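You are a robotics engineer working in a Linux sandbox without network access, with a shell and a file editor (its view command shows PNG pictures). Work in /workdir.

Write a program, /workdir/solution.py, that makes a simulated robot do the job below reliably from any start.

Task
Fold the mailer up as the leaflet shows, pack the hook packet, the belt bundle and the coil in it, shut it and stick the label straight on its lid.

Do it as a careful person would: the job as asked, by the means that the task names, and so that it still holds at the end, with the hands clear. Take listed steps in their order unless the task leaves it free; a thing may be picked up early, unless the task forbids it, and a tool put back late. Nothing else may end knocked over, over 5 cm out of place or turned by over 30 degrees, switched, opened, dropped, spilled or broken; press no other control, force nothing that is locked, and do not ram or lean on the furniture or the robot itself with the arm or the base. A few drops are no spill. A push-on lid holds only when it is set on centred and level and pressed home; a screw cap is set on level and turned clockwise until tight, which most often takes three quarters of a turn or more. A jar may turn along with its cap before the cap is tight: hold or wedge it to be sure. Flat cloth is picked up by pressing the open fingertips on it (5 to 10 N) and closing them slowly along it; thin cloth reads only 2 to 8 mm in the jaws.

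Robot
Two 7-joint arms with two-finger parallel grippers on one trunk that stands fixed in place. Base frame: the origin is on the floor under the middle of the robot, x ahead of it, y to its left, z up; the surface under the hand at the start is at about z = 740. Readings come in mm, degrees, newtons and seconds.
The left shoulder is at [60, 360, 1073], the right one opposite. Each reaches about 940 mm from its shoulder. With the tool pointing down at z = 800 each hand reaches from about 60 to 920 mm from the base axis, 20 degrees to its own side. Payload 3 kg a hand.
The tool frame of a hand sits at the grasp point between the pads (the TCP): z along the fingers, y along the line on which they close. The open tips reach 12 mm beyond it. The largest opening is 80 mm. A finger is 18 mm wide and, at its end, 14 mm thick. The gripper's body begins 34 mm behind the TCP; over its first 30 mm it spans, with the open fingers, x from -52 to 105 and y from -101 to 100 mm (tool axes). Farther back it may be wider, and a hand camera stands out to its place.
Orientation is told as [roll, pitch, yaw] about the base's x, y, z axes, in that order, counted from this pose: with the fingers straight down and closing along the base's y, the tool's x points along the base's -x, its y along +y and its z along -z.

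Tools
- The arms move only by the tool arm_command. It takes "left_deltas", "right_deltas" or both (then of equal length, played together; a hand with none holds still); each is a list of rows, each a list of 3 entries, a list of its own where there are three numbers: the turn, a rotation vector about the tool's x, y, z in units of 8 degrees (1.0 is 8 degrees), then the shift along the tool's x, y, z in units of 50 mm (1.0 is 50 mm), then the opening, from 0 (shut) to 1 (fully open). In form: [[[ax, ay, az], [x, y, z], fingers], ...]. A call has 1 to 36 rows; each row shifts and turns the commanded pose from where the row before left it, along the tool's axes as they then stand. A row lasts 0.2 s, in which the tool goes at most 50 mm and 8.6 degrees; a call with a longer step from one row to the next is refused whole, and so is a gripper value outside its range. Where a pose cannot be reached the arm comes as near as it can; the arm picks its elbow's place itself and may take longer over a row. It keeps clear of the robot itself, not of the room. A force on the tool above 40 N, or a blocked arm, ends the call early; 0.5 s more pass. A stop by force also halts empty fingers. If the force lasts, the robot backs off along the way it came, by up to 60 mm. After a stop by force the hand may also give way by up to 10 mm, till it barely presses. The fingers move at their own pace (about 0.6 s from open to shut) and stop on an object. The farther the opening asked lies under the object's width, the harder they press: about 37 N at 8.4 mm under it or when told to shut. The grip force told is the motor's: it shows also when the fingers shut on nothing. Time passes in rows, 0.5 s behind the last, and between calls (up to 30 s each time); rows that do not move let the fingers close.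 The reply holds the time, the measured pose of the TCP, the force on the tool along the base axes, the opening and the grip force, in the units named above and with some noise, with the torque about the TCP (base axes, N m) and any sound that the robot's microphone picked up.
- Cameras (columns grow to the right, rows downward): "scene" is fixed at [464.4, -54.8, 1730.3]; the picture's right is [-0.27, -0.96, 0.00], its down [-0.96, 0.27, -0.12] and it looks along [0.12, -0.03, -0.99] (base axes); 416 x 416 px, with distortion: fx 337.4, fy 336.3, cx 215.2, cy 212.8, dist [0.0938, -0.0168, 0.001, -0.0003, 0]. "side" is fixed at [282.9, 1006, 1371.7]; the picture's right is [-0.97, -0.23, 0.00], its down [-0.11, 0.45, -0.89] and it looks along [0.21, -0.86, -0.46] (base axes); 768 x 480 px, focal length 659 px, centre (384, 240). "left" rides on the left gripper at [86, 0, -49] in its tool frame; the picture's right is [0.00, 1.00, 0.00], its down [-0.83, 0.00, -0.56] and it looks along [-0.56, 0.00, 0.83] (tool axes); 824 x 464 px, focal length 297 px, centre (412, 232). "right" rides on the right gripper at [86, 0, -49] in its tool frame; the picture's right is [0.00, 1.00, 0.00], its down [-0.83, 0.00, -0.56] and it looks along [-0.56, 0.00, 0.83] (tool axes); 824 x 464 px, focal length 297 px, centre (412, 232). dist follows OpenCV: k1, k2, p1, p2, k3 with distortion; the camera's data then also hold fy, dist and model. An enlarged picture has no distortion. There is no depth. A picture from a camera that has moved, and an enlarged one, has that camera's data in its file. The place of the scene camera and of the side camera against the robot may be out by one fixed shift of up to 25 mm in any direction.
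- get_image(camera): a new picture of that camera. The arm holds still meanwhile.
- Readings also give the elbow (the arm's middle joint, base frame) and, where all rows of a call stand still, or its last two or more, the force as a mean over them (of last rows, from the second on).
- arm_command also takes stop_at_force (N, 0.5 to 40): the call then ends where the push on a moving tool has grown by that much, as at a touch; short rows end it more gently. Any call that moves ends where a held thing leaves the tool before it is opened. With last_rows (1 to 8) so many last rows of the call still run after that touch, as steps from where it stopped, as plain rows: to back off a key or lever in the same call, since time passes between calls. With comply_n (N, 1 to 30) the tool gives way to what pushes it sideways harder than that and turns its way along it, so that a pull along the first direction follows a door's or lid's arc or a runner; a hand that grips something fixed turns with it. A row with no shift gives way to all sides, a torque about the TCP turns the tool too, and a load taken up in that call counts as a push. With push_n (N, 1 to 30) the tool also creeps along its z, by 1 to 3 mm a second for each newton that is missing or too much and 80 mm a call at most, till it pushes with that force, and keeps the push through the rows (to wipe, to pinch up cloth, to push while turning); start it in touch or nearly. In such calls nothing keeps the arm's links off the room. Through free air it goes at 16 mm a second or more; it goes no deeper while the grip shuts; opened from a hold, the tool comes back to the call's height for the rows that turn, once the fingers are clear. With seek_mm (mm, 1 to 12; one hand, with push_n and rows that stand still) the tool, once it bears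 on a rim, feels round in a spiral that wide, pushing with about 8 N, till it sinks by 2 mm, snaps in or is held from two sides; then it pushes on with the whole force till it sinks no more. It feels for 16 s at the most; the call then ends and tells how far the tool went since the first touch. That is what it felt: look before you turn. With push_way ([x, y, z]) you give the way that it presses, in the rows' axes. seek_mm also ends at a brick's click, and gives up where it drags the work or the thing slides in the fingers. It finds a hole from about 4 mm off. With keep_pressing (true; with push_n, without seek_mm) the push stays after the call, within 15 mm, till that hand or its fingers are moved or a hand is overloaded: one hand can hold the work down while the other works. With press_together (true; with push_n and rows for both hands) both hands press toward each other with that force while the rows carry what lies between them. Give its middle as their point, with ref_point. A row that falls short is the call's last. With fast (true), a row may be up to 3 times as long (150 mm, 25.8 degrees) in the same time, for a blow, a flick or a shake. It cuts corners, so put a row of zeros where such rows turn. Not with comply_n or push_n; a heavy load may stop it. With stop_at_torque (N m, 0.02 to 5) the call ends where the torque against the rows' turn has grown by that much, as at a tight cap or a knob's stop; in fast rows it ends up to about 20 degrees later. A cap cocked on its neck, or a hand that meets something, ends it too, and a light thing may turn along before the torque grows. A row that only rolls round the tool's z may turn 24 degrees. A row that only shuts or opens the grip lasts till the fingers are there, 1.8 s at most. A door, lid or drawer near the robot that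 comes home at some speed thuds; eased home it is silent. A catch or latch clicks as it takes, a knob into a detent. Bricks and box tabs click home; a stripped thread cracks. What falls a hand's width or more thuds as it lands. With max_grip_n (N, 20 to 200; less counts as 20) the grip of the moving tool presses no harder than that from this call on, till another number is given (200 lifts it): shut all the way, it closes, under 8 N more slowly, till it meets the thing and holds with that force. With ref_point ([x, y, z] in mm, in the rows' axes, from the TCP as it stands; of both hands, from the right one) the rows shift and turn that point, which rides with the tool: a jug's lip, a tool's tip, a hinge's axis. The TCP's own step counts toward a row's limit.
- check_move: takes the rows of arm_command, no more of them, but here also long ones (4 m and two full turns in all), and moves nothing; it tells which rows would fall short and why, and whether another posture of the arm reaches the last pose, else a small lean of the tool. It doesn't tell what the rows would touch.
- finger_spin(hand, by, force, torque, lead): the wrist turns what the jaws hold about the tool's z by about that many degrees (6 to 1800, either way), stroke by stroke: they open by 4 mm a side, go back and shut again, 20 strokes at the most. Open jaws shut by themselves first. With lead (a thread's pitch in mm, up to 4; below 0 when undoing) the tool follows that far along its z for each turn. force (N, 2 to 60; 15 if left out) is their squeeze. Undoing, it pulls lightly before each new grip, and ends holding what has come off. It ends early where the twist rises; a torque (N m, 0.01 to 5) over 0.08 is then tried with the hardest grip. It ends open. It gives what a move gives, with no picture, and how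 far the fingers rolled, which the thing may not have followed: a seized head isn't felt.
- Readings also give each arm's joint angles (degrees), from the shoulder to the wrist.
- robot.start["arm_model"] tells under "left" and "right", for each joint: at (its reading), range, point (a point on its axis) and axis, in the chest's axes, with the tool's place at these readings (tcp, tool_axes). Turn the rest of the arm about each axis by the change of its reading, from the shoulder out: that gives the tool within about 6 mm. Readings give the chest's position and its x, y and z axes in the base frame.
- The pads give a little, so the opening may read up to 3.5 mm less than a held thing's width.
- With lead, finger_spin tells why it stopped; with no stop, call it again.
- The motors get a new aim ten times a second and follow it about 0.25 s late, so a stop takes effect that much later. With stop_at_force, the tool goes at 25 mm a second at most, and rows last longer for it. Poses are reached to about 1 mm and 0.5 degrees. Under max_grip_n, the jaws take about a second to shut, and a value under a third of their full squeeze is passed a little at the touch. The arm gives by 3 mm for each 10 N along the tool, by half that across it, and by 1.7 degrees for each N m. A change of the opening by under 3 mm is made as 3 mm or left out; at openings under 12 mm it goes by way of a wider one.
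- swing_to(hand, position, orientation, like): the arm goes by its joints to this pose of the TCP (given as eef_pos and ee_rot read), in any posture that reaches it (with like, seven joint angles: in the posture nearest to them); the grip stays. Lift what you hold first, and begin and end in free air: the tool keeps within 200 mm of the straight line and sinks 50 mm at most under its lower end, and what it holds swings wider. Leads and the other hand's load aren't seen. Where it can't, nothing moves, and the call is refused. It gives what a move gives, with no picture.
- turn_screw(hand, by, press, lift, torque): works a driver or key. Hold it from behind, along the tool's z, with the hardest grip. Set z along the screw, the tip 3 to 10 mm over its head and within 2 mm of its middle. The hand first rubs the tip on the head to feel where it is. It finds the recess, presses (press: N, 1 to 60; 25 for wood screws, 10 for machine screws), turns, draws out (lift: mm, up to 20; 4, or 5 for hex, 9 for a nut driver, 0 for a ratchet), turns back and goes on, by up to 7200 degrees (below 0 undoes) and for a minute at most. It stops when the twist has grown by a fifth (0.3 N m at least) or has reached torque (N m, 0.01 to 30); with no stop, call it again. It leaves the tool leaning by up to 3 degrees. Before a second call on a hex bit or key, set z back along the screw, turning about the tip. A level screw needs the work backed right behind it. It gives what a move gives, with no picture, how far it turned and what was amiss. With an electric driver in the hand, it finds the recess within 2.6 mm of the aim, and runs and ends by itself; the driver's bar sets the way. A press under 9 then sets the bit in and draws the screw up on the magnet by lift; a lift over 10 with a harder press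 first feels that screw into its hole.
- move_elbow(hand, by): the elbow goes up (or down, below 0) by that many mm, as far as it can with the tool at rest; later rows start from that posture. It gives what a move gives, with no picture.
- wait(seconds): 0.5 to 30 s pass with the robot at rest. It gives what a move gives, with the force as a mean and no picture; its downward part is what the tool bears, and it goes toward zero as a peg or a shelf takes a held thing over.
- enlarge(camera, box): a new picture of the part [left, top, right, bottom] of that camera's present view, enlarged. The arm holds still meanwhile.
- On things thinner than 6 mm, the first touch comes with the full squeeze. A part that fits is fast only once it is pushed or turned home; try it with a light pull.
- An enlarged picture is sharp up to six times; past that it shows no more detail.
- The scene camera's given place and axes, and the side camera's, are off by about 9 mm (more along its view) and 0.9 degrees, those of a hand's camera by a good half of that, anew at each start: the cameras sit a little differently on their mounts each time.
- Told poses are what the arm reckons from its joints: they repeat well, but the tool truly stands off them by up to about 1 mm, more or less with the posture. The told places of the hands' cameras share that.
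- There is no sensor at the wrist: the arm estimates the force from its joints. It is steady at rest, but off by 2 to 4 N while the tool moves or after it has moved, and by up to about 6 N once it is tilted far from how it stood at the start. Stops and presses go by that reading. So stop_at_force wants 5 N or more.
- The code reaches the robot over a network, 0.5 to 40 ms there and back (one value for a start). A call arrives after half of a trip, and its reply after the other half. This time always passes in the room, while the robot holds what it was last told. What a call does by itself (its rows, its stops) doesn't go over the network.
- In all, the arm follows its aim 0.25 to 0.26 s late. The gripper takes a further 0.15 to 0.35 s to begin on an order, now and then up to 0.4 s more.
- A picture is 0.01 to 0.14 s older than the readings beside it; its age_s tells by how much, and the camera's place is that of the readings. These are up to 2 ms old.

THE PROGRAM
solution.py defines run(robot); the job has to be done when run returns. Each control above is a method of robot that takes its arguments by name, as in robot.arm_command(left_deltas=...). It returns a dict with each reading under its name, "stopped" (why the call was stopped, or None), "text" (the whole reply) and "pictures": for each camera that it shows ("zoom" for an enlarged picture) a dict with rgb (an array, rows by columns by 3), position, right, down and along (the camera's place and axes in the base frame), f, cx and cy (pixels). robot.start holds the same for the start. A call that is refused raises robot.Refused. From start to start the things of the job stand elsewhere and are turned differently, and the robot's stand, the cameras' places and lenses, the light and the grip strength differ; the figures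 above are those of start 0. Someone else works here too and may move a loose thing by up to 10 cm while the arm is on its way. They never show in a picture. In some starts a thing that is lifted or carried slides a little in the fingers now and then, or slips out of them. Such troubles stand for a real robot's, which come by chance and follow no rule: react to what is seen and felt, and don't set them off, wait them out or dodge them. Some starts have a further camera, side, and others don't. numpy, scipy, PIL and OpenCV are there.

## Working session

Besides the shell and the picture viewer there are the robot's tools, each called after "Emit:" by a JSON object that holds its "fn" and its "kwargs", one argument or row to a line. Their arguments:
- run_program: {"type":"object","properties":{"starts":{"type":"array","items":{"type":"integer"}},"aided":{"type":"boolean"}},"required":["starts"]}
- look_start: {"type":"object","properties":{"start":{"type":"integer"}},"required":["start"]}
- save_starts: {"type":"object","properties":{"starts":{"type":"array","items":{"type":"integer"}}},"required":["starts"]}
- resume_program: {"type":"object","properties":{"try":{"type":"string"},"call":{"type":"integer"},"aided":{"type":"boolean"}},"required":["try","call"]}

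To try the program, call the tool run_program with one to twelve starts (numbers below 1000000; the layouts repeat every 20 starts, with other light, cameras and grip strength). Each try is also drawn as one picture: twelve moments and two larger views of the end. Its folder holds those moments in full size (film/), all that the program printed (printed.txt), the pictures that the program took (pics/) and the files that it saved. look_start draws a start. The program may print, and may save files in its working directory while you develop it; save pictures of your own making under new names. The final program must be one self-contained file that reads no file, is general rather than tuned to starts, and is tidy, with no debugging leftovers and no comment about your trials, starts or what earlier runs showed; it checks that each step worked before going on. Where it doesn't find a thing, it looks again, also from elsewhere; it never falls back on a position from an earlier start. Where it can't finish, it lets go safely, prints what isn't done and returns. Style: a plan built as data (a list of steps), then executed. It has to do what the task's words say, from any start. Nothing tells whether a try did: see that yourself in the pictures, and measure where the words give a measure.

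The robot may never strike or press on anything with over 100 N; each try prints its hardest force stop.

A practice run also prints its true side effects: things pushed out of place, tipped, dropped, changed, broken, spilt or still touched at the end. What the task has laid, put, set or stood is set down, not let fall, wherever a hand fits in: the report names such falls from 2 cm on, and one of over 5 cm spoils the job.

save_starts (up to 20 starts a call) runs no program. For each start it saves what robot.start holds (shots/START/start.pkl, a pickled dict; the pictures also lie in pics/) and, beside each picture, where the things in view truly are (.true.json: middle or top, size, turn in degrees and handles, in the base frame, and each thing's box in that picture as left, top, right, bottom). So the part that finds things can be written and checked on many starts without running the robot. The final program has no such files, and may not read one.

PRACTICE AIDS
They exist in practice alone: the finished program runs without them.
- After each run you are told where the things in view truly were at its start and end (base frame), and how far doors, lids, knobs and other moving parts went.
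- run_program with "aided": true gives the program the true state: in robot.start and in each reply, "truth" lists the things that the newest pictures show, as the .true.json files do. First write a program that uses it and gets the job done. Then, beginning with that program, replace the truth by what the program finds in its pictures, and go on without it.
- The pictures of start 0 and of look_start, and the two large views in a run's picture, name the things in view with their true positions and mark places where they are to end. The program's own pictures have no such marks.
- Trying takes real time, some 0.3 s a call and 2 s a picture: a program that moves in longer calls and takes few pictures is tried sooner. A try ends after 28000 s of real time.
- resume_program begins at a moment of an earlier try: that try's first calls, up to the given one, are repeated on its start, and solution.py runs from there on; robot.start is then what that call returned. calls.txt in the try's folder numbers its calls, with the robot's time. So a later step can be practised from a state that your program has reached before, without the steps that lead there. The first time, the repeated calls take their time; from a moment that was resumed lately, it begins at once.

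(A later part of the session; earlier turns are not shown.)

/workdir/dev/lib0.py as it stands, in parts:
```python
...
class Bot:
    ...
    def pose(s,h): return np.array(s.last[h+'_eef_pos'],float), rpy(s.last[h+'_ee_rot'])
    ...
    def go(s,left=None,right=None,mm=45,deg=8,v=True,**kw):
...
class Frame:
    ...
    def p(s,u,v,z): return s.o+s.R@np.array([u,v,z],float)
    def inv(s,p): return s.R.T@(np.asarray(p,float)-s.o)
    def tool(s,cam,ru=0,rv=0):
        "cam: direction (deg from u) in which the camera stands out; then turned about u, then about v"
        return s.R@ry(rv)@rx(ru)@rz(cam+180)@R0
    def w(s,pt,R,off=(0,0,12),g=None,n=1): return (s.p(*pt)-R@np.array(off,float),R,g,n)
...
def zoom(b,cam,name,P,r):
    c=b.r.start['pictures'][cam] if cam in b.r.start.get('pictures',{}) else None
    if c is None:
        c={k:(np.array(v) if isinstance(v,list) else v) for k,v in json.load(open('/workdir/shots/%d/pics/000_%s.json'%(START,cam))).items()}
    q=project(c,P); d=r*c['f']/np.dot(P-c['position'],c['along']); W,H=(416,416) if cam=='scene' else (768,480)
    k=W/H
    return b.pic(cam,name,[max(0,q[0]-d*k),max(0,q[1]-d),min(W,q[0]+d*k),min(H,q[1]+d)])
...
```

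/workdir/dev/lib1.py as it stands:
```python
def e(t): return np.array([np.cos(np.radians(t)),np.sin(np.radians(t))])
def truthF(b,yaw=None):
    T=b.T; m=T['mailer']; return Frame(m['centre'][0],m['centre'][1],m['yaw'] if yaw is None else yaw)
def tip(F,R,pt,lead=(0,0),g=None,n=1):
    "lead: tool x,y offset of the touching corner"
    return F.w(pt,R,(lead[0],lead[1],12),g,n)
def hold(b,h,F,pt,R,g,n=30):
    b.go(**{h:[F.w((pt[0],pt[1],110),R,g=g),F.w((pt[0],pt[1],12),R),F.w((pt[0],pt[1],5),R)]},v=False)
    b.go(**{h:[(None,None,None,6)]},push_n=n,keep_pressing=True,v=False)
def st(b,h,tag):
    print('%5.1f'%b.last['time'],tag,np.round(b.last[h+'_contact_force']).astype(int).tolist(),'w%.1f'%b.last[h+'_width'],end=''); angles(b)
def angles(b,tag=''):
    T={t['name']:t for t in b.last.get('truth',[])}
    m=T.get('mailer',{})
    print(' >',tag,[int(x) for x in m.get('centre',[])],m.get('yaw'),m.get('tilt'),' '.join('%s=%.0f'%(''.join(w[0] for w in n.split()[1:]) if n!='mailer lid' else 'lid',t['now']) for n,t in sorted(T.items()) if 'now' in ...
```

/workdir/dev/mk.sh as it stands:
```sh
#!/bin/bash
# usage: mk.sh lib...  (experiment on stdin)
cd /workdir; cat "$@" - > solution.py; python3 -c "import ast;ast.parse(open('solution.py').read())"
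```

Emit:
{"fn": "run_program", "kwargs": {
  "starts": [0],
  "aided": true
}}

```text
start 0: the program ran to its end; ended at 43 s after 22 calls; force stops 0; side effects: sample box left inner is still touched; picture: runs/021_start0/film.png
truly, at the start (base frame, mm): mailer middle [458.0, -29.0, 741.0], turned -102.0 degrees; hook packet middle [670.0, 162.0, 748.0], turned -180.0 degrees; mailer inside top [462.0, -30.0, 743.0], turned -102.0 degrees; belt bundle middle [433.0, 276.0, 748.0], turned 98.0 degrees; coil middle [629.0, 254.0, 748.0], turned -105.0 degrees; label middle [618.0, -351.0, 815.0], turned -90.0 degrees; mailer left inner wall middle [501.0, 179.0, 741.0], turned to 0.0 degrees (shut 90.0, open 0.0); mailer right back ear middle [518.0, -168.0, 741.0], turned to 0.0 degrees (shut 90.0, open 0.0); mailer right wall top middle [422.0, -202.0, 741.0], turned to 0.0 degrees (shut 90.0, open 0.0); mailer right outer wall middle [430.0, -164.0, 741.0], turned to -0.0 degrees (shut 90.0, open 0.0); mailer left wall top middle [494.0, 143.0, 741.0], turned to 0.0 degrees (shut 90.0, open 0.0); mailer right inner wall middle [414.0, -238.0, 741.0], turned to 0.0 degrees (shut 90.0, open 0.0); mailer right lid wing middle [605.0, -180.0, 741.0], turned to 0.0 degrees (shut 90.0, open 0.0); mailer left outer wall middle [486.0, 106.0, 741.0], turned to -0.0 degrees (shut 90.0, open 0.0); mailer right front ear middle [347.0, -133.0, 741.0], turned to -0.0 degrees (shut 90.0, open 0.0); mailer left front ear middle [398.0, 110.0, 741.0], turned to -0.0 degrees (shut 90.0, open 0.0)
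truly, at the end (base frame, mm): mailer middle [458.0, -30.0, 742.0], turned -102.0 degrees; hook packet middle [670.0, 162.0, 748.0], turned -180.0 degrees; mailer inside top [462.0, -30.0, 743.0], turned -102.0 degrees; belt bundle middle [433.0, 276.0, 748.0], turned 98.0 degrees; coil middle [629.0, 254.0, 748.0], turned -105.0 degrees; label middle [618.0, -351.0, 815.0], turned -90.0 degrees; mailer left inner wall middle [502.0, 179.0, 741.0], turned to 0.5 degrees (shut 90.0, open 0.0); mailer left wall top middle [494.0, 143.0, 741.0], turned to -0.5 degrees (shut 90.0, open 0.0); mailer left outer wall middle [486.0, 106.0, 741.0], turned to -0.0 degrees (shut 90.0, open 0.0); mailer left back ear middle [569.0, 74.0, 742.0], turned to -0.0 degrees (shut 90.0, open 0.0); mailer left front ear middle [398.0, 110.0, 742.0], turned to -0.0 degrees (shut 90.0, open 0.0); mailer left lid wing middle [653.0, 50.0, 742.0], turned to -0.0 degrees (shut 90.0, open 0.0); label feeder middle [656.0, -352.0, 777.0], turned -90.0 degrees; mailer back wall middle [545.0, -48.0, 742.0], turned to -0.0 degrees (shut 90.0, open 0.0); mailer front wall middle [371.0, -11.0, 742.0], turned to 0.0 degrees (shut 90.0, open 0.0); mailer right lid wing middle [605.0, -181.0, 741.0], turned to 0.0 degrees (shut 90.0, open 0.0)
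truly, parts that move: mailer left inner wall turns from 90 (shut) to 0 (open) degrees: 0 at the start, 0 to 0.5 on the way, 0.5 at the end; mailer right back ear turns from 90 (shut) to 0 (open) degrees: 0 at the start, 0 to 0 on the way, 0 at the end; mailer right wall top turns from 90 (shut) to 0 (open) degrees: 0 at the start, 0 to 0 on the way, 0 at the end; mailer right outer wall turns from 90 (shut) to 0 (open) degrees: -0 at the start, -0 to -0 on the way, 0 at the end; mailer left wall top turns from 90 (shut) to 0 (open) degrees: 0 at the start, -0.5 to 0 on the way, -0.5 at the end; mailer right inner wall turns from 90 (shut) to 0 (open) degrees: 0 at the start, 0 to 0 on the way, 0 at the end; mailer right lid wing turns from 90 (shut) to 0 (open) degrees: 0 at the start, 0 to 0 on the way, 0 at the end; mailer left outer wall turns from 90 (shut) to 0 (open) degrees: -0 at the start, -0 to -0 on the way, -0 at the end
  8.8 touch [1, 1, 1] w0.0 >  [458, -29, 742] -102.0 0 
 10.0 9 [0, 0, 0] w0.0 >  [458, -29, 742] -102.0 0 
 11.1 21 [0, 1, 0] w0.0 >  [458, -29, 742] -102.0 0 
 12.4 45 [1, 0, 0] w0.0 >  [458, -29, 742] -102.0 0 
 13.5 75 [0, 2, 0] w0.0 >  [458, -29, 742] -102.0 0 
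 14.6 105 [-2, 0, 0] w0.0 >  [458, -29, 742] -102.0 0 
 15.8 136 [0, 1, 0] w0.0 >  [458, -29, 742] -102.0 0 
 26.2 rest [1, -1, 0] w0.0 >  [458, -29, 742] -102.0 0 
t30.9 r p[746.6, -110.7, 753.6] err[0.3, 0.0, 1.1] rerr0.2 F[1.8, 1.0, -1.3] w0.0  
 30.9 touch [2, 1, -1] w0.0 >  [458, -29, 742] -102.0 0 
 32.1 3 [0, 0, -1] w0.0 >  [458, -29, 742] -102.0 0 
 34.0 9 [-1, 1, 0] w0.0 >  [458, -29, 742] -102.0 0 
 35.2 21 [1, 1, 0] w0.0 >  [458, -29, 742] -102.0 0 
 36.5 33 [0, 1, 0] w0.0 >  [458, -29, 742] -102.0 0 
 37.8 45 [0, 2, 0] w0.0 >  [458, -29, 742] -102.0 0 
 39.7 60 [0, 0, 0] w0.0 >  [458, -29, 742] -102.0 0 
 43.3 rest [0, 0, 0] w0.0 >  [458, -30, 742] -102.0 0
```

```bash
cd /workdir; head -12 runs/021_start0/calls.txt; dev/mk.sh dev/lib0.py dev/lib1.py <<'E'
def run(robot):
    b=Bot(robot); F=Frame(458,-29,-101.7)
    RL=F.tool(180); RR=F.tool(0)
    def loc(tag,h='right'): print(tag,(F.inv(b.pose(h)[0])-[0,0,12]).round(1).tolist(),'cmd',(F.inv(b.cmd[h][0])-[0,0,12]).round(1).tolist(),b.last[h+'_contact_force'],b.last['left_contact_force'],b.last['stopped'] and 'STOP',end=''); angles(b)
    b.go(right=[F.w((70,-160,110),RR,g=0)],left=[F.w((-60,0,110),RL,g=.75)],v=False)
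    hold(b,'left',F,(-60,0),RL,1); loc('hold','left')
    b.go(right=[F.w((70,-150,15),RR),F.w((70,-148,5),RR,n=2)],v=False); loc('above')
    b.go(right=[F.w((70,-148,-4),RR,n=9)],stop_at_force=6,v=False); loc('table')
    z=F.inv(b.pose('right')[0])[2]-12
    b.go(right=[F.w((70,-146,z+1),RR,n=2)],v=False); loc('z')
    b.go(right=[F.w((70,v,z+1),RR) for v in (-143,-140,-139)],v=False); loc('near')
    for v in (-138,-137,-136,-135,-134,-133):
        b.go(right=[F.w((70,v,z+1),RR),(None,None,None,2)],v=False); loc(v)
    zoom(b,'side','a',F.p(70,-130,5),40)
    for h in (3,5,8,12,18,25):
        b.go(right=[F.w((70,-133+h*h/138,z+h),RR)],v=False); loc(h)
E
```

```text
1 3.3 s arm_command
2 4.8 s arm_command
3 6.5 s arm_command
4 8.8 s arm_command
5 10.0 s arm_command
6 11.1 s arm_command
7 12.4 s arm_command
8 13.5 s arm_command
9 14.6 s arm_command
10 15.8 s arm_command
11 24.3 s wait
12 26.2 s arm_command
```

Emit:
{"fn": "run_program", "kwargs": {
  "starts": [0],
  "aided": true
}}

```text
start 0: the program ran to its end; ended at 24 s after 20 calls; force stops 0; side effects: sample box is still touched; sample box back is still touched; picture: runs/022_start0/film.png
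truly, at the start (base frame, mm): mailer middle [458.0, -29.0, 741.0], turned -102.0 degrees; hook packet middle [670.0, 162.0, 748.0], turned -180.0 degrees; mailer inside top [462.0, -30.0, 743.0], turned -102.0 degrees; belt bundle middle [433.0, 276.0, 748.0], turned 98.0 degrees; coil middle [629.0, 254.0, 748.0], turned -105.0 degrees; label middle [618.0, -351.0, 815.0], turned -90.0 degrees; mailer left inner wall middle [501.0, 179.0, 741.0], turned to 0.0 degrees (shut 90.0, open 0.0); mailer right back ear middle [518.0, -168.0, 741.0], turned to 0.0 degrees (shut 90.0, open 0.0); mailer right wall top middle [422.0, -202.0, 741.0], turned to 0.0 degrees (shut 90.0, open 0.0); mailer right outer wall middle [430.0, -164.0, 741.0], turned to -0.0 degrees (shut 90.0, open 0.0); mailer left wall top middle [494.0, 143.0, 741.0], turned to 0.0 degrees (shut 90.0, open 0.0); mailer right inner wall middle [414.0, -238.0, 741.0], turned to 0.0 degrees (shut 90.0, open 0.0); mailer right lid wing middle [605.0, -180.0, 741.0], turned to 0.0 degrees (shut 90.0, open 0.0); mailer left outer wall middle [486.0, 106.0, 741.0], turned to -0.0 degrees (shut 90.0, open 0.0); mailer right front ear middle [347.0, -133.0, 741.0], turned to -0.0 degrees (shut 90.0, open 0.0); mailer left front ear middle [398.0, 110.0, 741.0], turned to -0.0 degrees (shut 90.0, open 0.0)
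truly, at the end (base frame, mm): mailer middle [458.0, -30.0, 741.0], turned -102.0 degrees; hook packet middle [670.0, 162.0, 748.0], turned -180.0 degrees; mailer inside top [462.0, -31.0, 743.0], turned -102.0 degrees; belt bundle middle [433.0, 276.0, 748.0], turned 98.0 degrees; coil middle [629.0, 254.0, 748.0], turned -105.0 degrees; label middle [618.0, -351.0, 815.0], turned -90.0 degrees; mailer right front ear middle [348.0, -133.0, 742.0], turned to 0.0 degrees (shut 90.0, open 0.0); mailer left outer wall middle [487.0, 105.0, 741.0], turned to 0.0 degrees (shut 90.0, open 0.0); mailer front wall middle [372.0, -12.0, 741.0], turned to 0.0 degrees (shut 90.0, open 0.0); mailer back wall middle [545.0, -48.0, 741.0], turned to 0.0 degrees (shut 90.0, open 0.0); mailer left back ear middle [569.0, 73.0, 742.0], turned to 0.0 degrees (shut 90.0, open 0.0); mailer left front ear middle [399.0, 109.0, 742.0], turned to 0.0 degrees (shut 90.0, open 0.0); mailer left wall top middle [494.0, 142.0, 742.0], turned to -0.0 degrees (shut 90.0, open 0.0); mailer right outer wall middle [430.0, -165.0, 741.0], turned to 0.0 degrees (shut 90.0, open 0.0); mailer left inner wall middle [502.0, 179.0, 742.0], turned to -0.0 degrees (shut 90.0, open 0.0); mailer right wall top middle [422.0, -202.0, 742.0], turned to -0.0 degrees (shut 90.0, open 0.0)
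truly, parts that move: mailer left inner wall turns from 90 (shut) to 0 (open) degrees: 0 at the start, 0 to 0 on the way, -0 at the end; mailer right back ear turns from 90 (shut) to 0 (open) degrees: 0 at the start, 0 to 0 on the way, 0 at the end; mailer right wall top turns from 90 (shut) to 0 (open) degrees: 0 at the start, 0 to 0 on the way, -0 at the end; mailer right outer wall turns from 90 (shut) to 0 (open) degrees: -0 at the start, -0 to -0 on the way, 0 at the end; mailer left wall top turns from 90 (shut) to 0 (open) degrees: 0 at the start, 0 to 0 on the way, -0 at the end; mailer right inner wall turns from 90 (shut) to 0 (open) degrees: 0 at the start, 0 to 0 on the way, 0 at the end; mailer right lid wing turns from 90 (shut) to 0 (open) degrees: 0 at the start, 0 to 0 on the way, 0 at the end; mailer left outer wall turns from 90 (shut) to 0 (open) degrees: -0 at the start, -0 to -0 on the way, 0 at the end
hold [-60.2, 1.0, 3.1] cmd [-60.2, 1.0, 3.1] [-7.3, 7.9, 30.7] [-7.3, 7.9, 30.7] None >  [458, -29, 741] -102.0 0 
above [69.8, -148.8, 4.9] cmd [70.0, -148.0, 5.0] [0.7, 0.7, -0.1] [-6.8, 7.3, 28.6] None >  [458, -30, 741] -102.0 0 
table [69.7, -148.7, -3.1] cmd [70.0, -148.0, -4.0] [1.3, 1.7, 0.7] [-6.8, 7.4, 28.8] None >  [458, -30, 741] -102.0 0 
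z [69.9, -146.8, -1.6] cmd [70.0, -146.0, -2.1] [-0.7, 2.3, -0.2] [-6.6, 7.2, 28.6] None >  [458, -30, 741] -102.0 0 
near [70.1, -142.1, -1.5] cmd [70.0, -139.0, -2.1] [-8.2, 0.0, 4.3] [-6.5, 7.1, 28.5] None >  [458, -30, 741] -102.0 0 
-138 [70.1, -142.1, -1.5] cmd [70.0, -138.0, -2.1] [-10.6, 0.7, 4.6] [-7.2, 7.9, 30.5] None >  [458, -30, 741] -102.0 0 
-137 [70.1, -142.0, -1.5] cmd [70.0, -137.0, -2.1] [-12.9, 1.4, 5.0] [-6.9, 7.7, 30.5] None >  [458, -30, 741] -102.0 0 
-136 [70.2, -142.0, -1.5] cmd [70.0, -136.0, -2.1] [-15.1, 1.9, 5.4] [-6.7, 7.8, 30.4] None >  [458, -30, 741] -102.0 0 
-135 [70.1, -141.9, -1.4] cmd [70.0, -135.0, -2.1] [-17.4, 2.7, 5.7] [-6.4, 7.3, 30.3] None >  [458, -30, 741] -102.0 0 
-134 [70.1, -141.9, -1.4] cmd [70.0, -134.0, -2.1] [-20.0, 3.6, 6.1] [-6.3, 7.3, 30.0] None >  [458, -30, 741] -102.0 0 
-133 [70.1, -141.8, -1.4] cmd [70.0, -133.0, -2.1] [-22.7, 4.6, 6.6] [-6.1, 7.1, 29.8] None >  [458, -30, 741] -102.0 0 
3 [70.2, -141.8, -1.4] cmd [70.0, -132.9, -0.1] [-21.7, 6.6, 0.9] [-6.1, 7.1, 30.0] None >  [458, -30, 741] -102.0 0 
5 [70.1, -141.8, -1.3] cmd [70.0, -132.8, 1.9] [-20.4, 7.7, -4.8] [-6.2, 6.9, 29.8] None >  [458, -30, 741] -102.0 0 
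8 [70.1, -141.7, -1.3] cmd [70.0, -132.5, 4.9] [-17.9, 9.3, -13.3] [-6.5, 7.1, 30.3] None >  [458, -30, 741] -102.0 0 
12 [69.9, -132.1, 9.2] cmd [70.0, -132.0, 8.9] [1.1, 0.6, 0.4] [-7.3, 7.4, 31.1] None >  [458, -30, 741] -102.0 0 
18 [69.6, -131.0, 14.9] cmd [70.0, -130.7, 14.9] [0.8, 0.7, -0.3] [-6.8, 7.7, 30.4] None >  [458, -30, 741] -102.0 0 
25 [69.9, -129.1, 21.9] cmd [70.0, -128.5, 21.9] [-1.0, 1.1, -0.9] [-6.4, 7.3, 29.9] None >  [458, -30, 741] -102.0 0
```

```bash
cd /workdir
dev/mk.sh dev/lib0.py dev/lib1.py <<'E'
def run(robot):
    b=Bot(robot); F=Frame(458,-29,-101.7)
    RL=F.tool(180); RR=F.tool(0); U=-80
    def loc(tag,h='left'): print(tag,(F.inv(b.pose(h)[0])-[0,0,12]).round(1).tolist(),'cmd',(F.inv(b.cmd[h][0])-[0,0,12]).round(1).tolist(),b.last[h+'_contact_force'],b.last['stopped'] and 'STOP',end=''); angles(b)
    b.go(left=[F.w((U,-150,110),RL,g=0)],right=[F.w((60,0,110),RR,g=.75)],v=False)
    hold(b,'right',F,(60,0),RR,1); loc('hold','right')
    b.go(left=[F.w((U,-143,15),RL),F.w((U,-143,5),RL,n=2)],v=False); loc('above')
    b.go(left=[F.w((U,-143,-4),RL,n=9)],stop_at_force=6,v=False); loc('table')
    z=F.inv(b.pose('left')[0])[2]-12
    b.go(left=[F.w((U,-142,z+.7),RL,n=2)],v=False); loc('z')
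    for v in (-139,-137,-135,-134,-133,-132):
        b.go(left=[F.w((U,v,z+.7),RL),(None,None,None,1)],v=False); loc(v)
    for h in (3,5,8,12,18,25,35):
        b.go(left=[F.w((U,-132+69-np.sqrt(69**2-h*h),z+h),RL)],v=False); loc(h)
E
```

```text
(no output)
```

Emit:
{"fn": "run_program", "kwargs": {
  "starts": [0],
  "aided": true
}}

```text
start 0: the program ran to its end; ended at 6 s after 3 calls; force stops 1, the hardest at 40 N; side effects: none; picture: runs/023_start0/film.png
truly, at the start (base frame, mm): mailer middle [458.0, -29.0, 741.0], turned -102.0 degrees; hook packet middle [670.0, 162.0, 748.0], turned -180.0 degrees; mailer inside top [462.0, -30.0, 743.0], turned -102.0 degrees; belt bundle middle [433.0, 276.0, 748.0], turned 98.0 degrees; coil middle [629.0, 254.0, 748.0], turned -105.0 degrees; label middle [618.0, -351.0, 815.0], turned -90.0 degrees; mailer left inner wall middle [501.0, 179.0, 741.0], turned to 0.0 degrees (shut 90.0, open 0.0); mailer right back ear middle [518.0, -168.0, 741.0], turned to 0.0 degrees (shut 90.0, open 0.0); mailer right wall top middle [422.0, -202.0, 741.0], turned to 0.0 degrees (shut 90.0, open 0.0); mailer right outer wall middle [430.0, -164.0, 741.0], turned to -0.0 degrees (shut 90.0, open 0.0); mailer left wall top middle [494.0, 143.0, 741.0], turned to 0.0 degrees (shut 90.0, open 0.0); mailer right inner wall middle [414.0, -238.0, 741.0], turned to 0.0 degrees (shut 90.0, open 0.0); mailer right lid wing middle [605.0, -180.0, 741.0], turned to 0.0 degrees (shut 90.0, open 0.0); mailer left outer wall middle [486.0, 106.0, 741.0], turned to -0.0 degrees (shut 90.0, open 0.0); mailer right front ear middle [347.0, -133.0, 741.0], turned to -0.0 degrees (shut 90.0, open 0.0);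 mailer left front ear middle [398.0, 110.0, 741.0], turned to -0.0 degrees (shut 90.0, open 0.0)
truly, at the end (base frame, mm): mailer middle [458.0, -29.0, 741.0], turned -102.0 degrees; hook packet middle [670.0, 162.0, 748.0], turned -180.0 degrees; mailer inside top [462.0, -30.0, 743.0], turned -102.0 degrees; belt bundle middle [433.0, 276.0, 748.0], turned 98.0 degrees; coil middle [629.0, 254.0, 748.0], turned -105.0 degrees; label middle [618.0, -351.0, 815.0], turned -90.0 degrees; mailer right outer wall middle [430.0, -165.0, 742.0], turned to 0.0 degrees (shut 90.0, open 0.0); mailer back wall middle [545.0, -48.0, 741.0], turned to -0.0 degrees (shut 90.0, open 0.0); mailer front wall middle [371.0, -11.0, 742.0], turned to 0.0 degrees (shut 90.0, open 0.0); mailer right back ear middle [518.0, -168.0, 742.0], turned to 0.0 degrees (shut 90.0, open 0.0); mailer right front ear middle [347.0, -133.0, 742.0], turned to 0.0 degrees (shut 90.0, open 0.0); mailer right wall top middle [422.0, -202.0, 742.0], turned to -0.0 degrees (shut 90.0, open 0.0); mailer left front ear middle [398.0, 110.0, 742.0], turned to -0.0 degrees (shut 90.0, open 0.0); mailer right inner wall middle [414.0, -238.0, 742.0], turned to -0.0 degrees (shut 90.0, open 0.0); mailer right lid wing middle [605.0, -180.0, 742.0], turned to 0.0 degrees (shut 90.0, open 0.0); mailer lid middle [629.0, -65.0, 741.0], turned to -0.0 degrees (shut 90.0, open 0.0)
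truly, parts that move: mailer left inner wall turns from 90 (shut) to 0 (open) degrees: 0 at the start, 0 to 0 on the way, 0 at the end; mailer right back ear turns from 90 (shut) to 0 (open) degrees: 0 at the start, 0 to 0 on the way, 0 at the end; mailer right wall top turns from 90 (shut) to 0 (open) degrees: 0 at the start, 0 to 0 on the way, -0 at the end; mailer right outer wall turns from 90 (shut) to 0 (open) degrees: -0 at the start, -0 to -0 on the way, 0 at the end; mailer left wall top turns from 90 (shut) to 0 (open) degrees: 0 at the start, 0 to 0 on the way, 0 at the end; mailer right inner wall turns from 90 (shut) to 0 (open) degrees: 0 at the start, 0 to 0 on the way, -0 at the end; mailer right lid wing turns from 90 (shut) to 0 (open) degrees: 0 at the start, 0 to 0 on the way, 0 at the end; mailer left outer wall turns from 90 (shut) to 0 (open) degrees: -0 at the start, -0 to -0 on the way, -0 at the end
t6.0 r p[445.3, -87.7, 754.6] err[0.0, 0.0, 0.0] rerr0.0 F[1.0, 0.9, 1.1] w80.0 stopped in row 2 (right hand): the force on the tool passed its limit  ['stops so far: 1, the hardest at 40 N']
```

```bash
cd /workdir; mkdir -p src; cat > src/a_motion.py <<'E'
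"""Folds a die-cut mailer, packs three things in it, shuts it and labels it."""
from dataclasses import dataclass, field, replace

import cv2
import numpy as np
from scipy.optimize import least_squares
from scipy.spatial.transform import Rotation

HANDS = {-1: "left", 1: "right"}
UP = np.array([0.0, 0.0, 1.0])
TIP = 12.0           # the fingertips reach this far beyond the TCP
OPEN = 80.0          # largest opening
TOOL_DOWN = np.diag([-1.0, 1.0, -1.0])
CAMERA_MIDDLE = {-1: 125.0, 1: 235.0}   # middle of the wrist's range, as the heading of the hand camera


class Failed(Exception):
    """A step did not come off."""


# ---------------------------------------------------------------- geometry

def turn(vector):
    """The rotation matrix of a rotation vector in degrees."""
    return Rotation.from_rotvec(np.asarray(vector, float), degrees=True).as_matrix()


def turn_of(matrix):
    return Rotation.from_matrix(matrix).as_rotvec(degrees=True)


def about_x(angle):
    return turn([angle, 0, 0])


def about_y(angle):
    return turn([0, angle, 0])


def about_z(angle):
    return turn([0, 0, angle])


def ray(angle):
    return np.array([np.cos(np.radians(angle)), np.sin(np.radians(angle))])


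def heading(vector):
    return np.degrees(np.arctan2(vector[1], vector[0]))


def wrap(angle, period=360.0):
    return (angle + period / 2) % period - period / 2


def norm(vector):
    return np.linalg.norm(vector, axis=-1)


def tool(camera, lean=0.0, toward=0.0):
    """Tool axes: fingers down, the camera standing out at one heading, the hand's top leaning toward another."""
    return turn([*(lean * ray(toward + 90)), 0]) @ about_z(camera + 180) @ TOOL_DOWN


def split_tool(axes, side):
    """Tool axes as [lean about x, lean about y, camera heading], the heading within that wrist's range."""
    normal = np.cross(UP, -axes[:, 2])
    lean = normal / max(norm(normal), 1e-9) * np.degrees(np.arctan2(norm(normal), -axes[2, 2]))
    camera = heading((turn(lean).T @ axes)[:, 0])
    return np.array([*lean[:2], CAMERA_MIDDLE[side] + wrap(camera - CAMERA_MIDDLE[side])])


def join_tool(parts):
    return turn([*parts[:2], 0]) @ tool(parts[2])


@dataclass
class Way:
    """A waypoint of one hand: TCP, tool axes, opening in mm; what is None stays as it is."""
    point: np.ndarray = None
    axes: np.ndarray = None
    gap: float = None
    rows: int = 1


@dataclass
class Frame:
    """A place on the table with a turn of its own; z counts from the table's top."""
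    x: float
    y: float
    z: float
    yaw: float

    def point(self, local):
        return np.asarray(local, float) @ about_z(self.yaw).T + [self.x, self.y, self.z]

    def local(self, point):
        return (np.asarray(point, float) - [self.x, self.y, self.z]) @ about_z(self.yaw)

    def way(self, local, axes, gap=None, at=(0, 0, TIP), rows=1):
        """The waypoint that brings the tool's point `at` to a place in this frame."""
        axes = about_z(self.yaw) @ axes
        return Way(self.point(local) - axes @ np.asarray(at, float), axes, gap, rows)


# ---------------------------------------------------------------- arms

def eased(length, top, gentle):
    """Shares of a stretch for its rows: short steps at both ends, none over `top`."""
    count = 1
    while True:
        rank = np.minimum(np.arange(count) + 1.4, np.arange(count)[::-1] + 1.0)
        steps = np.minimum(top, gentle * rank ** 1.2)
        if steps.sum() >= length:
            return np.cumsum(steps) / steps.sum()
        count += 1


class Arms:
    """Moves the hands through waypoints given in the base frame. A side is -1 (left) or 1 (right)."""

    def __init__(self, robot):
        self.robot = robot
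        self.last = dict(robot.start)
        self.aim = {side: self.pose(side) for side in HANDS}
        self.gap = {side: min(OPEN, self.width(side)) for side in HANDS}

    def note(self, reply):
        self.last.update(reply)
        return reply

    def read(self, side, name):
        return np.array(self.last[f"{HANDS[side]}_{name}"], float)

    def pose(self, side):
        axes = Rotation.from_euler("xyz", self.read(side, "ee_rot"), degrees=True).as_matrix()
        return self.read(side, "eef_pos"), axes @ TOOL_DOWN

    def tip(self, side):
        point, axes = self.pose(side)
        return point + TIP * axes[:, 2]

    def width(self, side):
        return float(self.read(side, "width"))

    def miss(self, side):
        """How far the hand stands from its aim, in mm; a degree counts as a millimetre."""
        (point, axes), (aim, aim_axes) = self.pose(side), self.aim[side]
        return max(norm(point - aim), norm(turn_of(axes.T @ aim_axes)))

    def poses(self, paths):
        """The (TCP, axes, opening) of each row for each hand; the hands reach their n-th waypoints together."""
        now = {side: (*self.aim[side], self.gap[side]) for side in paths}
        rows = {side: [] for side in paths}
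        for index in range(max(map(len, paths.values()))):
            legs, length, least = {}, 0.0, 1
            for side, path in paths.items():
                way = path[index] if index < len(path) else Way()
                point, axes, gap = now[side]
                now[side] = tuple(old if new is None else new
                                  for old, new in zip(now[side], (way.point, way.axes, way.gap)))
                parts = split_tool(axes, side)
                change = split_tool(now[side][1], side) - parts
                legs[side] = (point, now[side][0] - point, parts, change)
                length = max(length, norm(legs[side][1]), 5.6 * np.hypot(norm(change[:2]), change[2]))
                least = max(least, way.rows)
            shares = eased(length, 40.0, 12.0)
            if len(shares) < least:
                shares = np.arange(1, least + 1) / least
            for side, (point, shift, parts, change) in legs.items():
                rows[side] += [(point + k * shift, join_tool(parts + k * change), now[side][2]) for k in shares]
        return rows

    def send(self, paths, **options):
        """Plays the paths; gives the reason if a call was stopped."""
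        rows = self.poses(paths)
        for first in range(0, len(next(iter(rows.values()))), 36):
            deltas = {}
            for side in rows:
                deltas[f"{HANDS[side]}_deltas"] = listed = []
                for point, axes, gap in rows[side][first:first + 36]:
                    before, before_axes = self.aim[side]
                    listed.append([(turn_of(before_axes.T @ axes) / 8).tolist(),
                                   (before_axes.T @ (point - before) / 50).tolist(),
                                   float(np.clip(gap / OPEN, 0, 1))])
                    self.aim[side], self.gap[side] = (point, axes), gap
            stopped = self.note(self.robot.arm_command(**deltas, **options))["stopped"]
            if stopped or "push_n" in options:
                for side in rows:
                    self.aim[side] = self.pose(side)
            if stopped:
                return stopped
        return None

    def work(self, paths, **options):
        """A move that touches things on its way, but is not meant to be stopped."""
        stopped = self.send(paths, **options)
        if stopped:
            raise Failed(stopped)

    def travel(self, paths):
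        """A move that ends in free air, where the hands have to arrive."""
        self.work(paths)
        goals = {side: Way(*self.aim[side]) for side in paths}
        for attempt in range(3):
            late = [side for side in paths if self.miss(side) > 1.5]
            if not late:
                return
            if attempt:
                self.aim.update({side: self.pose(side) for side in late})
            self.work({side: [goals[side], Way()] for side in late})
        if any(self.miss(side) > 4 for side in paths):
            raise Failed("a hand did not get where it was sent")

    def press(self, side, force, keep=True):
        """Presses along the fingers, starting from just above the surface."""
        self.work({side: [Way(rows=6)]}, push_n=force, keep_pressing=keep)

    def wait(self, seconds):
        self.note(self.robot.wait(seconds=seconds))

    def picture(self, camera, box=None):
        if box is None:
            return self.note(self.robot.get_image(camera=camera))["pictures"][camera]
        return self.note(self.robot.enlarge(camera=camera, box=[int(v) for v in box]))["pictures"]["zoom"]

E
cat > dev/lib2.py <<'E'
import json
from PIL import Image
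START=0
L,R=-1,1
def project(c,P):
    P=np.asarray(P,float)-c['position']; z=P@c['along']; x=P@c['right']/z; y=P@c['down']/z
    if 'dist' in c:
        k1,k2,p1,p2,k3=c['dist']; r=x*x+y*y; k=1+k1*r+k2*r*r+k3*r**3
        x,y=x*k+2*p1*x*y+p2*(r+2*x*x), y*k+p1*(r+2*y*y)+2*p2*x*y
    return np.stack([c['cx']+c['f']*x,c['cy']+c.get('fy',c['f'])*y],-1)
def zoom(a,cam,name,P,r):
    c={k:(np.array(v) if isinstance(v,list) else v) for k,v in json.load(open('/workdir/shots/%d/pics/000_%s.json'%(START,cam))).items()}
    q=project(c,P); d=r*c['f']/np.dot(P-c['position'],c['along']); W,H=(416,416) if cam=='scene' else (768,480)
    k=W/H
    Image.fromarray(a.picture(cam,[max(0,q[0]-d*k),max(0,q[1]-d),min(W,q[0]+d*k),min(H,q[1]+d)])['rgb']).save(name+'.png')
def snap(a,cam,name): Image.fromarray(a.picture(cam)['rgb']).save(name+'.png')
def truth(a): return {t['name']:t for t in a.last.get('truth',[]) or []}
def trueF(a):
    T=truth(a); m=T['mailer']; yaw=m['yaw']
    ys=[heading(t['axis']) for n,t in T.items() if 'axis' in t and n.split()[-2:] in (['outer','wall'],['front','wall'],['back','wall'])]
    if ys: yaw=yaw+np.mean([np.clip(wrap(y-yaw,90),-.5,.5) for y in ys])
    return Frame(m['centre'][0],m['centre'][1],740.0,yaw)
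def st(a,tag='',side=None,F=None):
    T=truth(a); m=T.get('mailer',{}); o='%5.1f %s'%(a.last['time'],tag)
    for s in ([] if side is None else [side] if side else [L,R]):
        o+=' F%s w%.1f'%(np.round(a.read(s,'contact_force')).astype(int).tolist(),a.width(s))
        if F: o+=' tip%s err%s'%(F.local(a.tip(s)).round(1).tolist(),(F.local(a.pose(s)[0])-F.local(a.aim[s][0])).round(1).tolist())
    snd=[l for l in a.last['text'].split('\n') if 'sound' in l or 'heard' in l or 'click' in l]
    print(o,'>',[int(x) for x in m.get('centre',[])],m.get('yaw'),m.get('tilt') or '',' '.join('%s=%.0f'%(''.join(w[0] for w in n.split()[1:]) if n!='mailer lid' else 'lid',t['now']) for n,t in sorted(T.items()) if 'now' in t and abs(t['now'])>1.5),*snd)
def hold(a,s,F,pt,T,g,n=30):
    a.travel({s:[F.way((*pt,110),T,g),F.way((*pt,7),T)]}); a.press(s,n)
def run(robot):
    try: exp(Arms(robot))
    except Failed as f: print('FAILED',f)
E
dev/mk.sh src/a_motion.py dev/lib2.py <<'E'
def exp(a):
    F=Frame(458,-29,740,-101.7); TL=tool(180); TR=tool(0); U=-80
    a.travel({L:[F.way((U,-150,110),TL,0)],R:[F.way((60,0,110),TR,80)]})
    hold(a,R,F,(60,0),TR,80); st(a,'hold',R,F)
    a.travel({L:[F.way((U,-143,5),TL)]}); st(a,'above',L,F)
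    print(a.send({L:[F.way((U,-143,-4),TL,rows=9)]},stop_at_force=6)); st(a,'table',L,F)
    z=F.local(a.tip(L))[2]
    a.work({L:[F.way((U,-142,z+.3),TL,rows=2)]}); st(a,'z',L,F)
    for v in (-139,-137,-135,-133,-131):
        a.work({L:[F.way((U,v,z+.3),TL),Way()]}); st(a,v,L,F)
    for h in (3,5,8,12,18,25,35):
        a.work({L:[F.way((U,-131+69-np.sqrt(69**2-h*h),z+h),TL)]}); st(a,h,L,F)
E
```

```text
(no output)
```

Emit:
{"fn": "run_program", "kwargs": {
  "starts": [0],
  "aided": true
}}

```text
start 0: the program ran to its end; ended at 22 s after 18 calls; force stops 0; side effects: sample box is still touched; sample box back is still touched; picture: runs/024_start0/film.png
truly, at the start (base frame, mm): mailer middle [458.0, -29.0, 741.0], turned -102.0 degrees; hook packet middle [670.0, 162.0, 748.0], turned -180.0 degrees; mailer inside top [462.0, -30.0, 743.0], turned -102.0 degrees; belt bundle middle [433.0, 276.0, 748.0], turned 98.0 degrees; coil middle [629.0, 254.0, 748.0], turned -105.0 degrees; label middle [618.0, -351.0, 815.0], turned -90.0 degrees; mailer left inner wall middle [501.0, 179.0, 741.0], turned to 0.0 degrees (shut 90.0, open 0.0); mailer right back ear middle [518.0, -168.0, 741.0], turned to 0.0 degrees (shut 90.0, open 0.0); mailer right wall top middle [422.0, -202.0, 741.0], turned to 0.0 degrees (shut 90.0, open 0.0); mailer right outer wall middle [430.0, -164.0, 741.0], turned to -0.0 degrees (shut 90.0, open 0.0); mailer left wall top middle [494.0, 143.0, 741.0], turned to 0.0 degrees (shut 90.0, open 0.0); mailer right inner wall middle [414.0, -238.0, 741.0], turned to 0.0 degrees (shut 90.0, open 0.0); mailer right lid wing middle [605.0, -180.0, 741.0], turned to 0.0 degrees (shut 90.0, open 0.0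); mailer left outer wall middle [486.0, 106.0, 741.0], turned to -0.0 degrees (shut 90.0, open 0.0); mailer right front ear middle [347.0, -133.0, 741.0], turned to -0.0 degrees (shut 90.0, open 0.0); mailer left front ear middle [398.0, 110.0, 741.0], turned to -0.0 degrees (shut 90.0, open 0.0)
truly, at the end (base frame, mm): mailer middle [461.0, -29.0, 741.0], turned -103.0 degrees; hook packet middle [670.0, 162.0, 748.0], turned -180.0 degrees; mailer inside top [465.0, -30.0, 743.0], turned -103.0 degrees; belt bundle middle [433.0, 276.0, 748.0], turned 98.0 degrees; coil middle [629.0, 254.0, 748.0], turned -105.0 degrees; label middle [618.0, -351.0, 815.0], turned -90.0 degrees; mailer left front ear middle [403.0, 111.0, 742.0], turned to 0.0 degrees (shut 90.0, open 0.0); mailer right outer wall middle [431.0, -164.0, 742.0], turned to 0.0 degrees (shut 90.0, open 0.0); mailer front wall middle [375.0, -10.0, 742.0], turned to 0.8 degrees (shut 90.0, open 0.0); mailer back wall middle [547.0, -48.0, 741.0], turned to 0.0 degrees (shut 90.0, open 0.0); mailer right back ear middle [519.0, -169.0, 742.0], turned to 0.0 degrees (shut 90.0, open 0.0); mailer right front ear middle [349.0, -131.0, 742.0], turned to 0.0 degrees (shut 90.0, open 0.0); mailer right wall top middle [422.0, -201.0, 742.0], turned to -0.0 degrees (shut 90.0, open 0.0); mailer left outer wall middle [491.0, 106.0, 741.0], turned to 0.0 degrees (shut 90.0, open 0.0); mailer right inner wall middle [414.0, -237.0, 742.0], turned to -0.0 degrees (shut 90.0, open 0.0); mailer left wall top middle [499.0, 143.0, 742.0], turned to -0.0 degrees (shut 90.0, open 0.0)
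truly, parts that move: mailer left inner wall turns from 90 (shut) to 0 (open) degrees: 0 at the start, 0 to 0 on the way, 0 at the end; mailer right back ear turns from 90 (shut) to 0 (open) degrees: 0 at the start, 0 to 0 on the way, 0 at the end; mailer right wall top turns from 90 (shut) to 0 (open) degrees: 0 at the start, 0 to 0 on the way, -0 at the end; mailer right outer wall turns from 90 (shut) to 0 (open) degrees: -0 at the start, -0 to -0 on the way, 0 at the end; mailer left wall top turns from 90 (shut) to 0 (open) degrees: 0 at the start, 0 to 0 on the way, -0 at the end; mailer right inner wall turns from 90 (shut) to 0 (open) degrees: 0 at the start, 0 to 0 on the way, -0 at the end; mailer right lid wing turns from 90 (shut) to 0 (open) degrees: 0 at the start, 0 to 0 on the way, 0 at the end; mailer left outer wall turns from 90 (shut) to 0 (open) degrees: -0 at the start, -0 to -0 on the way, 0 at the end
  7.3 hold F[-7, -6, 29] w80.0 tip[59.6, 0.1, 2.5] err[0.0, 0.0, 0.0] > [458, -29, 741] -102.0  
  8.9 above F[0, 0, 1] w0.0 tip[-80.3, -143.6, 5.6] err[-0.4, -0.6, 0.6] > [458, -29, 741] -102.0  
stopped in row 8 (left hand): the force on the tool changed by as much as was asked; the commanded pose now lies on the row's line, as far along as the tool got
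 11.0 table F[1, 0, 0] w0.0 tip[-79.7, -143.9, 0.5] err[0.0, 0.0, 0.0] > [458, -29, 741] -102.0  
 11.9 z F[1, 0, 0] w0.0 tip[-79.8, -141.8, 0.8] err[0.3, 0.2, -0.0] > [458, -29, 741] -102.0  
 12.8 -139 F[0, 0, 0] w0.0 tip[-79.9, -139.1, 1.0] err[0.1, -0.1, 0.2] > [458, -29, 741] -102.0  
 13.8 -137 F[0, 0, 0] w0.0 tip[-80.1, -136.2, 0.8] err[-0.1, 0.8, -0.0] > [458, -29, 741] -102.0  
 14.7 -135 F[-3, 1, 0] w0.0 tip[-80.2, -135.4, 1.1] err[-0.1, -0.4, 0.3] > [458, -29, 741] -102.0  
 15.6 -133 F[-4, 3, 1] w0.0 tip[-80.4, -134.2, 0.8] err[-0.4, -1.2, -0.0] > [459, -29, 741] -102.0  
 16.5 -131 F[-7, 3, 2] w0.0 tip[-81.6, -132.8, 1.0] err[-1.5, -1.8, 0.2] > [460, -29, 741] -102.0  
 17.3 3 F[-6, 4, 0] w0.0 tip[-81.6, -132.7, 2.1] err[-1.5, -1.6, -1.4] > [460, -29, 741] -102.0  
 18.0 5 F[-6, 4, 0] w0.0 tip[-81.8, -132.4, 4.1] err[-1.7, -1.5, -1.4] > [460, -29, 741] -102.0  fw=3
 18.7 8 F[-5, 3, -1] w0.0 tip[-81.7, -131.8, 7.6] err[-1.6, -1.1, -0.9] > [460, -29, 741] -102.0  fw=6
 19.4 12 F[-5, 3, -2] w0.0 tip[-81.7, -131.3, 10.6] err[-1.6, -1.2, -1.9] > [460, -29, 741] -102.0  fw=8
 20.2 18 F[-6, 3, -2] w0.0 tip[-81.8, -130.4, 16.4] err[-1.7, -1.7, -2.1] > [460, -29, 741] -103.0  fw=13
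 20.9 25 F[-6, 3, -2] w0.0 tip[-81.6, -128.1, 23.4] err[-1.5, -1.7, -2.1] > [461, -29, 741] -103.0  fw=17
 21.6 35 F[-1, 0, 1] w0.0 tip[-79.7, -121.0, 35.6] err[0.4, 0.5, 0.1] > [461, -29, 741] -103.0
```

```bash
cd /workdir
cat > src/b_tmp.py <<'E'

def prong_way(F, edge, inward, first, second, spread, camera=180):
    """Two open fingers side by side at an edge; first/second: (advance past the edge, height) of their leading tips.
    spread: signed distance along the edge (left of inward) from the first finger to the second."""
    (x1, z1), (x2, z2) = first, second
    yaw = -np.degrees(np.arctan((x2 - x1) / spread))
    roll = np.degrees(np.arctan((z2 - z1) / spread))
    axes = about_z(inward) @ about_z(yaw) @ about_x(roll) @ tool(camera)
    place = [*(np.asarray(edge) + ray(inward) * (x1 + x2) / 2), (z1 + z2) / 2]
    return F.way(place, axes, abs(spread) - 14, at=(-9 if camera else 9, 0, TIP))
E
dev/mk.sh src/a_motion.py src/b_tmp.py dev/lib2.py <<'E'
def exp(a):
    F=Frame(458,-29,740.4,-101.7)
    P=lambda f,s: prong_way(F,(-52,-121.7),90,f,s,64)
    a.travel({L:[P((-15,110),(-15,110))],R:[F.way((10,28,110),tool(90),80)]})
    hold(a,R,F,(10,28),tool(90),80); st(a,'hold',R,F)
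    a.travel({L:[P((-5,4),(-10,4)),P((-4,0),(-9,0))]}); st(a,'down',L,F)
    a.work({L:[P((0,0),(-5,0)),P((4.5,0),(-1.5,0))]}); st(a,'touch',L,F)
    a.work({L:[P((5,5),(-1,.5)),P((5.5,11),(-1,1.5)),P((5.5,11),(2,1.5)),P((4,11),(6,1.5))]}); st(a,'reseat',L,F)
    for t in (16,25,35,50,65):
        x,z=68*(1-np.cos(np.radians(t))),68*np.sin(np.radians(t))
        d=np.interp(t,[16,35,50],[4,3,0])
        a.work({L:[P((x+d-3,z-9),(x+d,z-12))]}); st(a,t,L,F)
    a.wait(3)
    a.travel({L:[P((10,20),(10,20)),P((-30,20),(-30,20)),P((-30,130),(-30,130))],R:[Way(),Way(),F.way((10,28,130),tool(90))]}); st(a,'rest')
    F=trueF(a); F.z=740.4
    P=lambda f,s: prong_way(F,(45,291),-90,f,s,64,0)
    a.travel({R:[P((-15,110),(-15,110))],L:[F.way((0,15,110),tool(-90),80)]})
    hold(a,L,F,(0,15),tool(-90),80); st(a,'hold',L,F)
    a.travel({R:[P((-5,4),(-10,4)),P((-4,0),(-9,0))]}); st(a,'down',R,F)
    a.work({R:[P((0,0),(-5,0)),P((4,0),(-2,0))]}); st(a,'touch',R,F)
    a.work({R:[P((4.5,5),(-1,.5)),P((5.5,12),(-1,1.5)),P((5.5,12),(2,1.5)),P((4,12),(6,1.5))]}); st(a,'reseat',R,F)
    for t in (6,10,15,22,30,40,50,60):
        p=69*ray(t)+105*ray(1.8*t)+63*ray(2.13*t); x=237-p[0]+np.interp(t,[6,22,40],[6,6,0]); z=p[1]-np.interp(t,[6,40],[12,20])
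        a.work({R:[P((x,z),(x,z))]}); st(a,t,R,F)
    zoom(a,'side','a',F.point((0,60,100)),200)
E
```

```text
(no output)
```

Emit:
{"fn": "run_program", "kwargs": {
  "starts": [0],
  "aided": true
}}

```text
start 0: the program ran to its end; ended at 9 s after 3 calls; force stops 1, the hardest at 40 N; side effects: sample box is still touched; picture: runs/025_start0/film.png
truly, at the start (base frame, mm): mailer middle [458.0, -29.0, 741.0], turned -102.0 degrees; hook packet middle [670.0, 162.0, 748.0], turned -180.0 degrees; mailer inside top [462.0, -30.0, 743.0], turned -102.0 degrees; belt bundle middle [433.0, 276.0, 748.0], turned 98.0 degrees; coil middle [629.0, 254.0, 748.0], turned -105.0 degrees; label middle [618.0, -351.0, 815.0], turned -90.0 degrees; mailer left inner wall middle [501.0, 179.0, 741.0], turned to 0.0 degrees (shut 90.0, open 0.0); mailer right back ear middle [518.0, -168.0, 741.0], turned to 0.0 degrees (shut 90.0, open 0.0); mailer right wall top middle [422.0, -202.0, 741.0], turned to 0.0 degrees (shut 90.0, open 0.0); mailer right outer wall middle [430.0, -164.0, 741.0], turned to -0.0 degrees (shut 90.0, open 0.0); mailer left wall top middle [494.0, 143.0, 741.0], turned to 0.0 degrees (shut 90.0, open 0.0); mailer right inner wall middle [414.0, -238.0, 741.0], turned to 0.0 degrees (shut 90.0, open 0.0); mailer right lid wing middle [605.0, -180.0, 741.0], turned to 0.0 degrees (shut 90.0, open 0.0); mailer left outer wall middle [486.0, 106.0, 741.0], turned to -0.0 degrees (shut 90.0, open 0.0); mailer right front ear middle [347.0, -133.0, 741.0], turned to -0.0 degrees (shut 90.0, open 0.0); mailer left front ear middle [398.0, 110.0, 741.0], turned to -0.0 degrees (shut 90.0, open 0.0)
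truly, at the end (base frame, mm): mailer middle [458.0, -29.0, 741.0], turned -102.0 degrees; hook packet middle [670.0, 162.0, 748.0], turned -180.0 degrees; mailer inside top [462.0, -30.0, 743.0], turned -102.0 degrees; belt bundle middle [433.0, 276.0, 748.0], turned 98.0 degrees; coil middle [629.0, 254.0, 748.0], turned -105.0 degrees; label middle [618.0, -351.0, 815.0], turned -90.0 degrees; mailer back wall middle [545.0, -47.0, 741.0], turned to 0.0 degrees (shut 90.0, open 0.0); mailer front wall middle [371.0, -11.0, 742.0], turned to 0.0 degrees (shut 90.0, open 0.0); mailer right back ear middle [518.0, -168.0, 742.0], turned to 0.0 degrees (shut 90.0, open 0.0); mailer right outer wall middle [430.0, -164.0, 742.0], turned to 0.0 degrees (shut 90.0, open 0.0); mailer left back ear middle [568.0, 74.0, 742.0], turned to 0.0 degrees (shut 90.0, open 0.0); mailer lid middle [630.0, -65.0, 742.0], turned to 0.0 degrees (shut 90.0, open 0.0); mailer left outer wall middle [486.0, 106.0, 742.0], turned to 0.0 degrees (shut 90.0, open 0.0); mailer left front ear middle [398.0, 110.0, 742.0], turned to -0.0 degrees (shut 90.0, open 0.0); mailer right front ear middle [347.0, -133.0, 742.0], turned to 0.0 degrees (shut 90.0, open 0.0); mailer right wall top middle [422.0, -202.0, 742.0], turned to -0.0 degrees (shut 90.0, open 0.0)
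truly, parts that move: mailer left inner wall turns from 90 (shut) to 0 (open) degrees: 0 at the start, 0 to 0 on the way, 0 at the end; mailer right back ear turns from 90 (shut) to 0 (open) degrees: 0 at the start, 0 to 0 on the way, 0 at the end; mailer right wall top turns from 90 (shut) to 0 (open) degrees: 0 at the start, 0 to 0 on the way, -0 at the end; mailer right outer wall turns from 90 (shut) to 0 (open) degrees: -0 at the start, -0 to -0 on the way, 0 at the end; mailer left wall top turns from 90 (shut) to 0 (open) degrees: 0 at the start, 0 to 0 on the way, 0 at the end; mailer right inner wall turns from 90 (shut) to 0 (open) degrees: 0 at the start, 0 to 0 on the way, 0 at the end; mailer right lid wing turns from 90 (shut) to 0 (open) degrees: 0 at the start, 0 to 0 on the way, 0 at the end; mailer left outer wall turns from 90 (shut) to 0 (open) degrees: -0 at the start, -0 to -0 on the way, 0 at the end
FAILED stopped in row 3 (right hand): the force on the tool passed its limit at 40 N (the readings are from after the stop); the commanded pose is now the measured one
```

```bash
cd /workdir; python3 - <<'E'
s=open('dev/lib2.py').read()
s=s.replace("a.travel({s:[F.way((*pt,110),T,g),F.way((*pt,7),T)]}); a.press(s,n)","a.travel({s:[F.way((*pt,110),T,g),F.way((*pt,7),T)]}); a.work({s:[F.way((*pt,3-.3*n),T,rows=4)]})").replace("g,n=30)","g,n=28)")
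open('dev/lib2.py','w').write(s)
x=open('solution.py').read(); open('dev/e1.py','w').write(x[x.index('def exp(a)'):])
E
dev/mk.sh src/a_motion.py src/b_tmp.py dev/lib2.py < dev/e1.py
```

```text
(no output)
```

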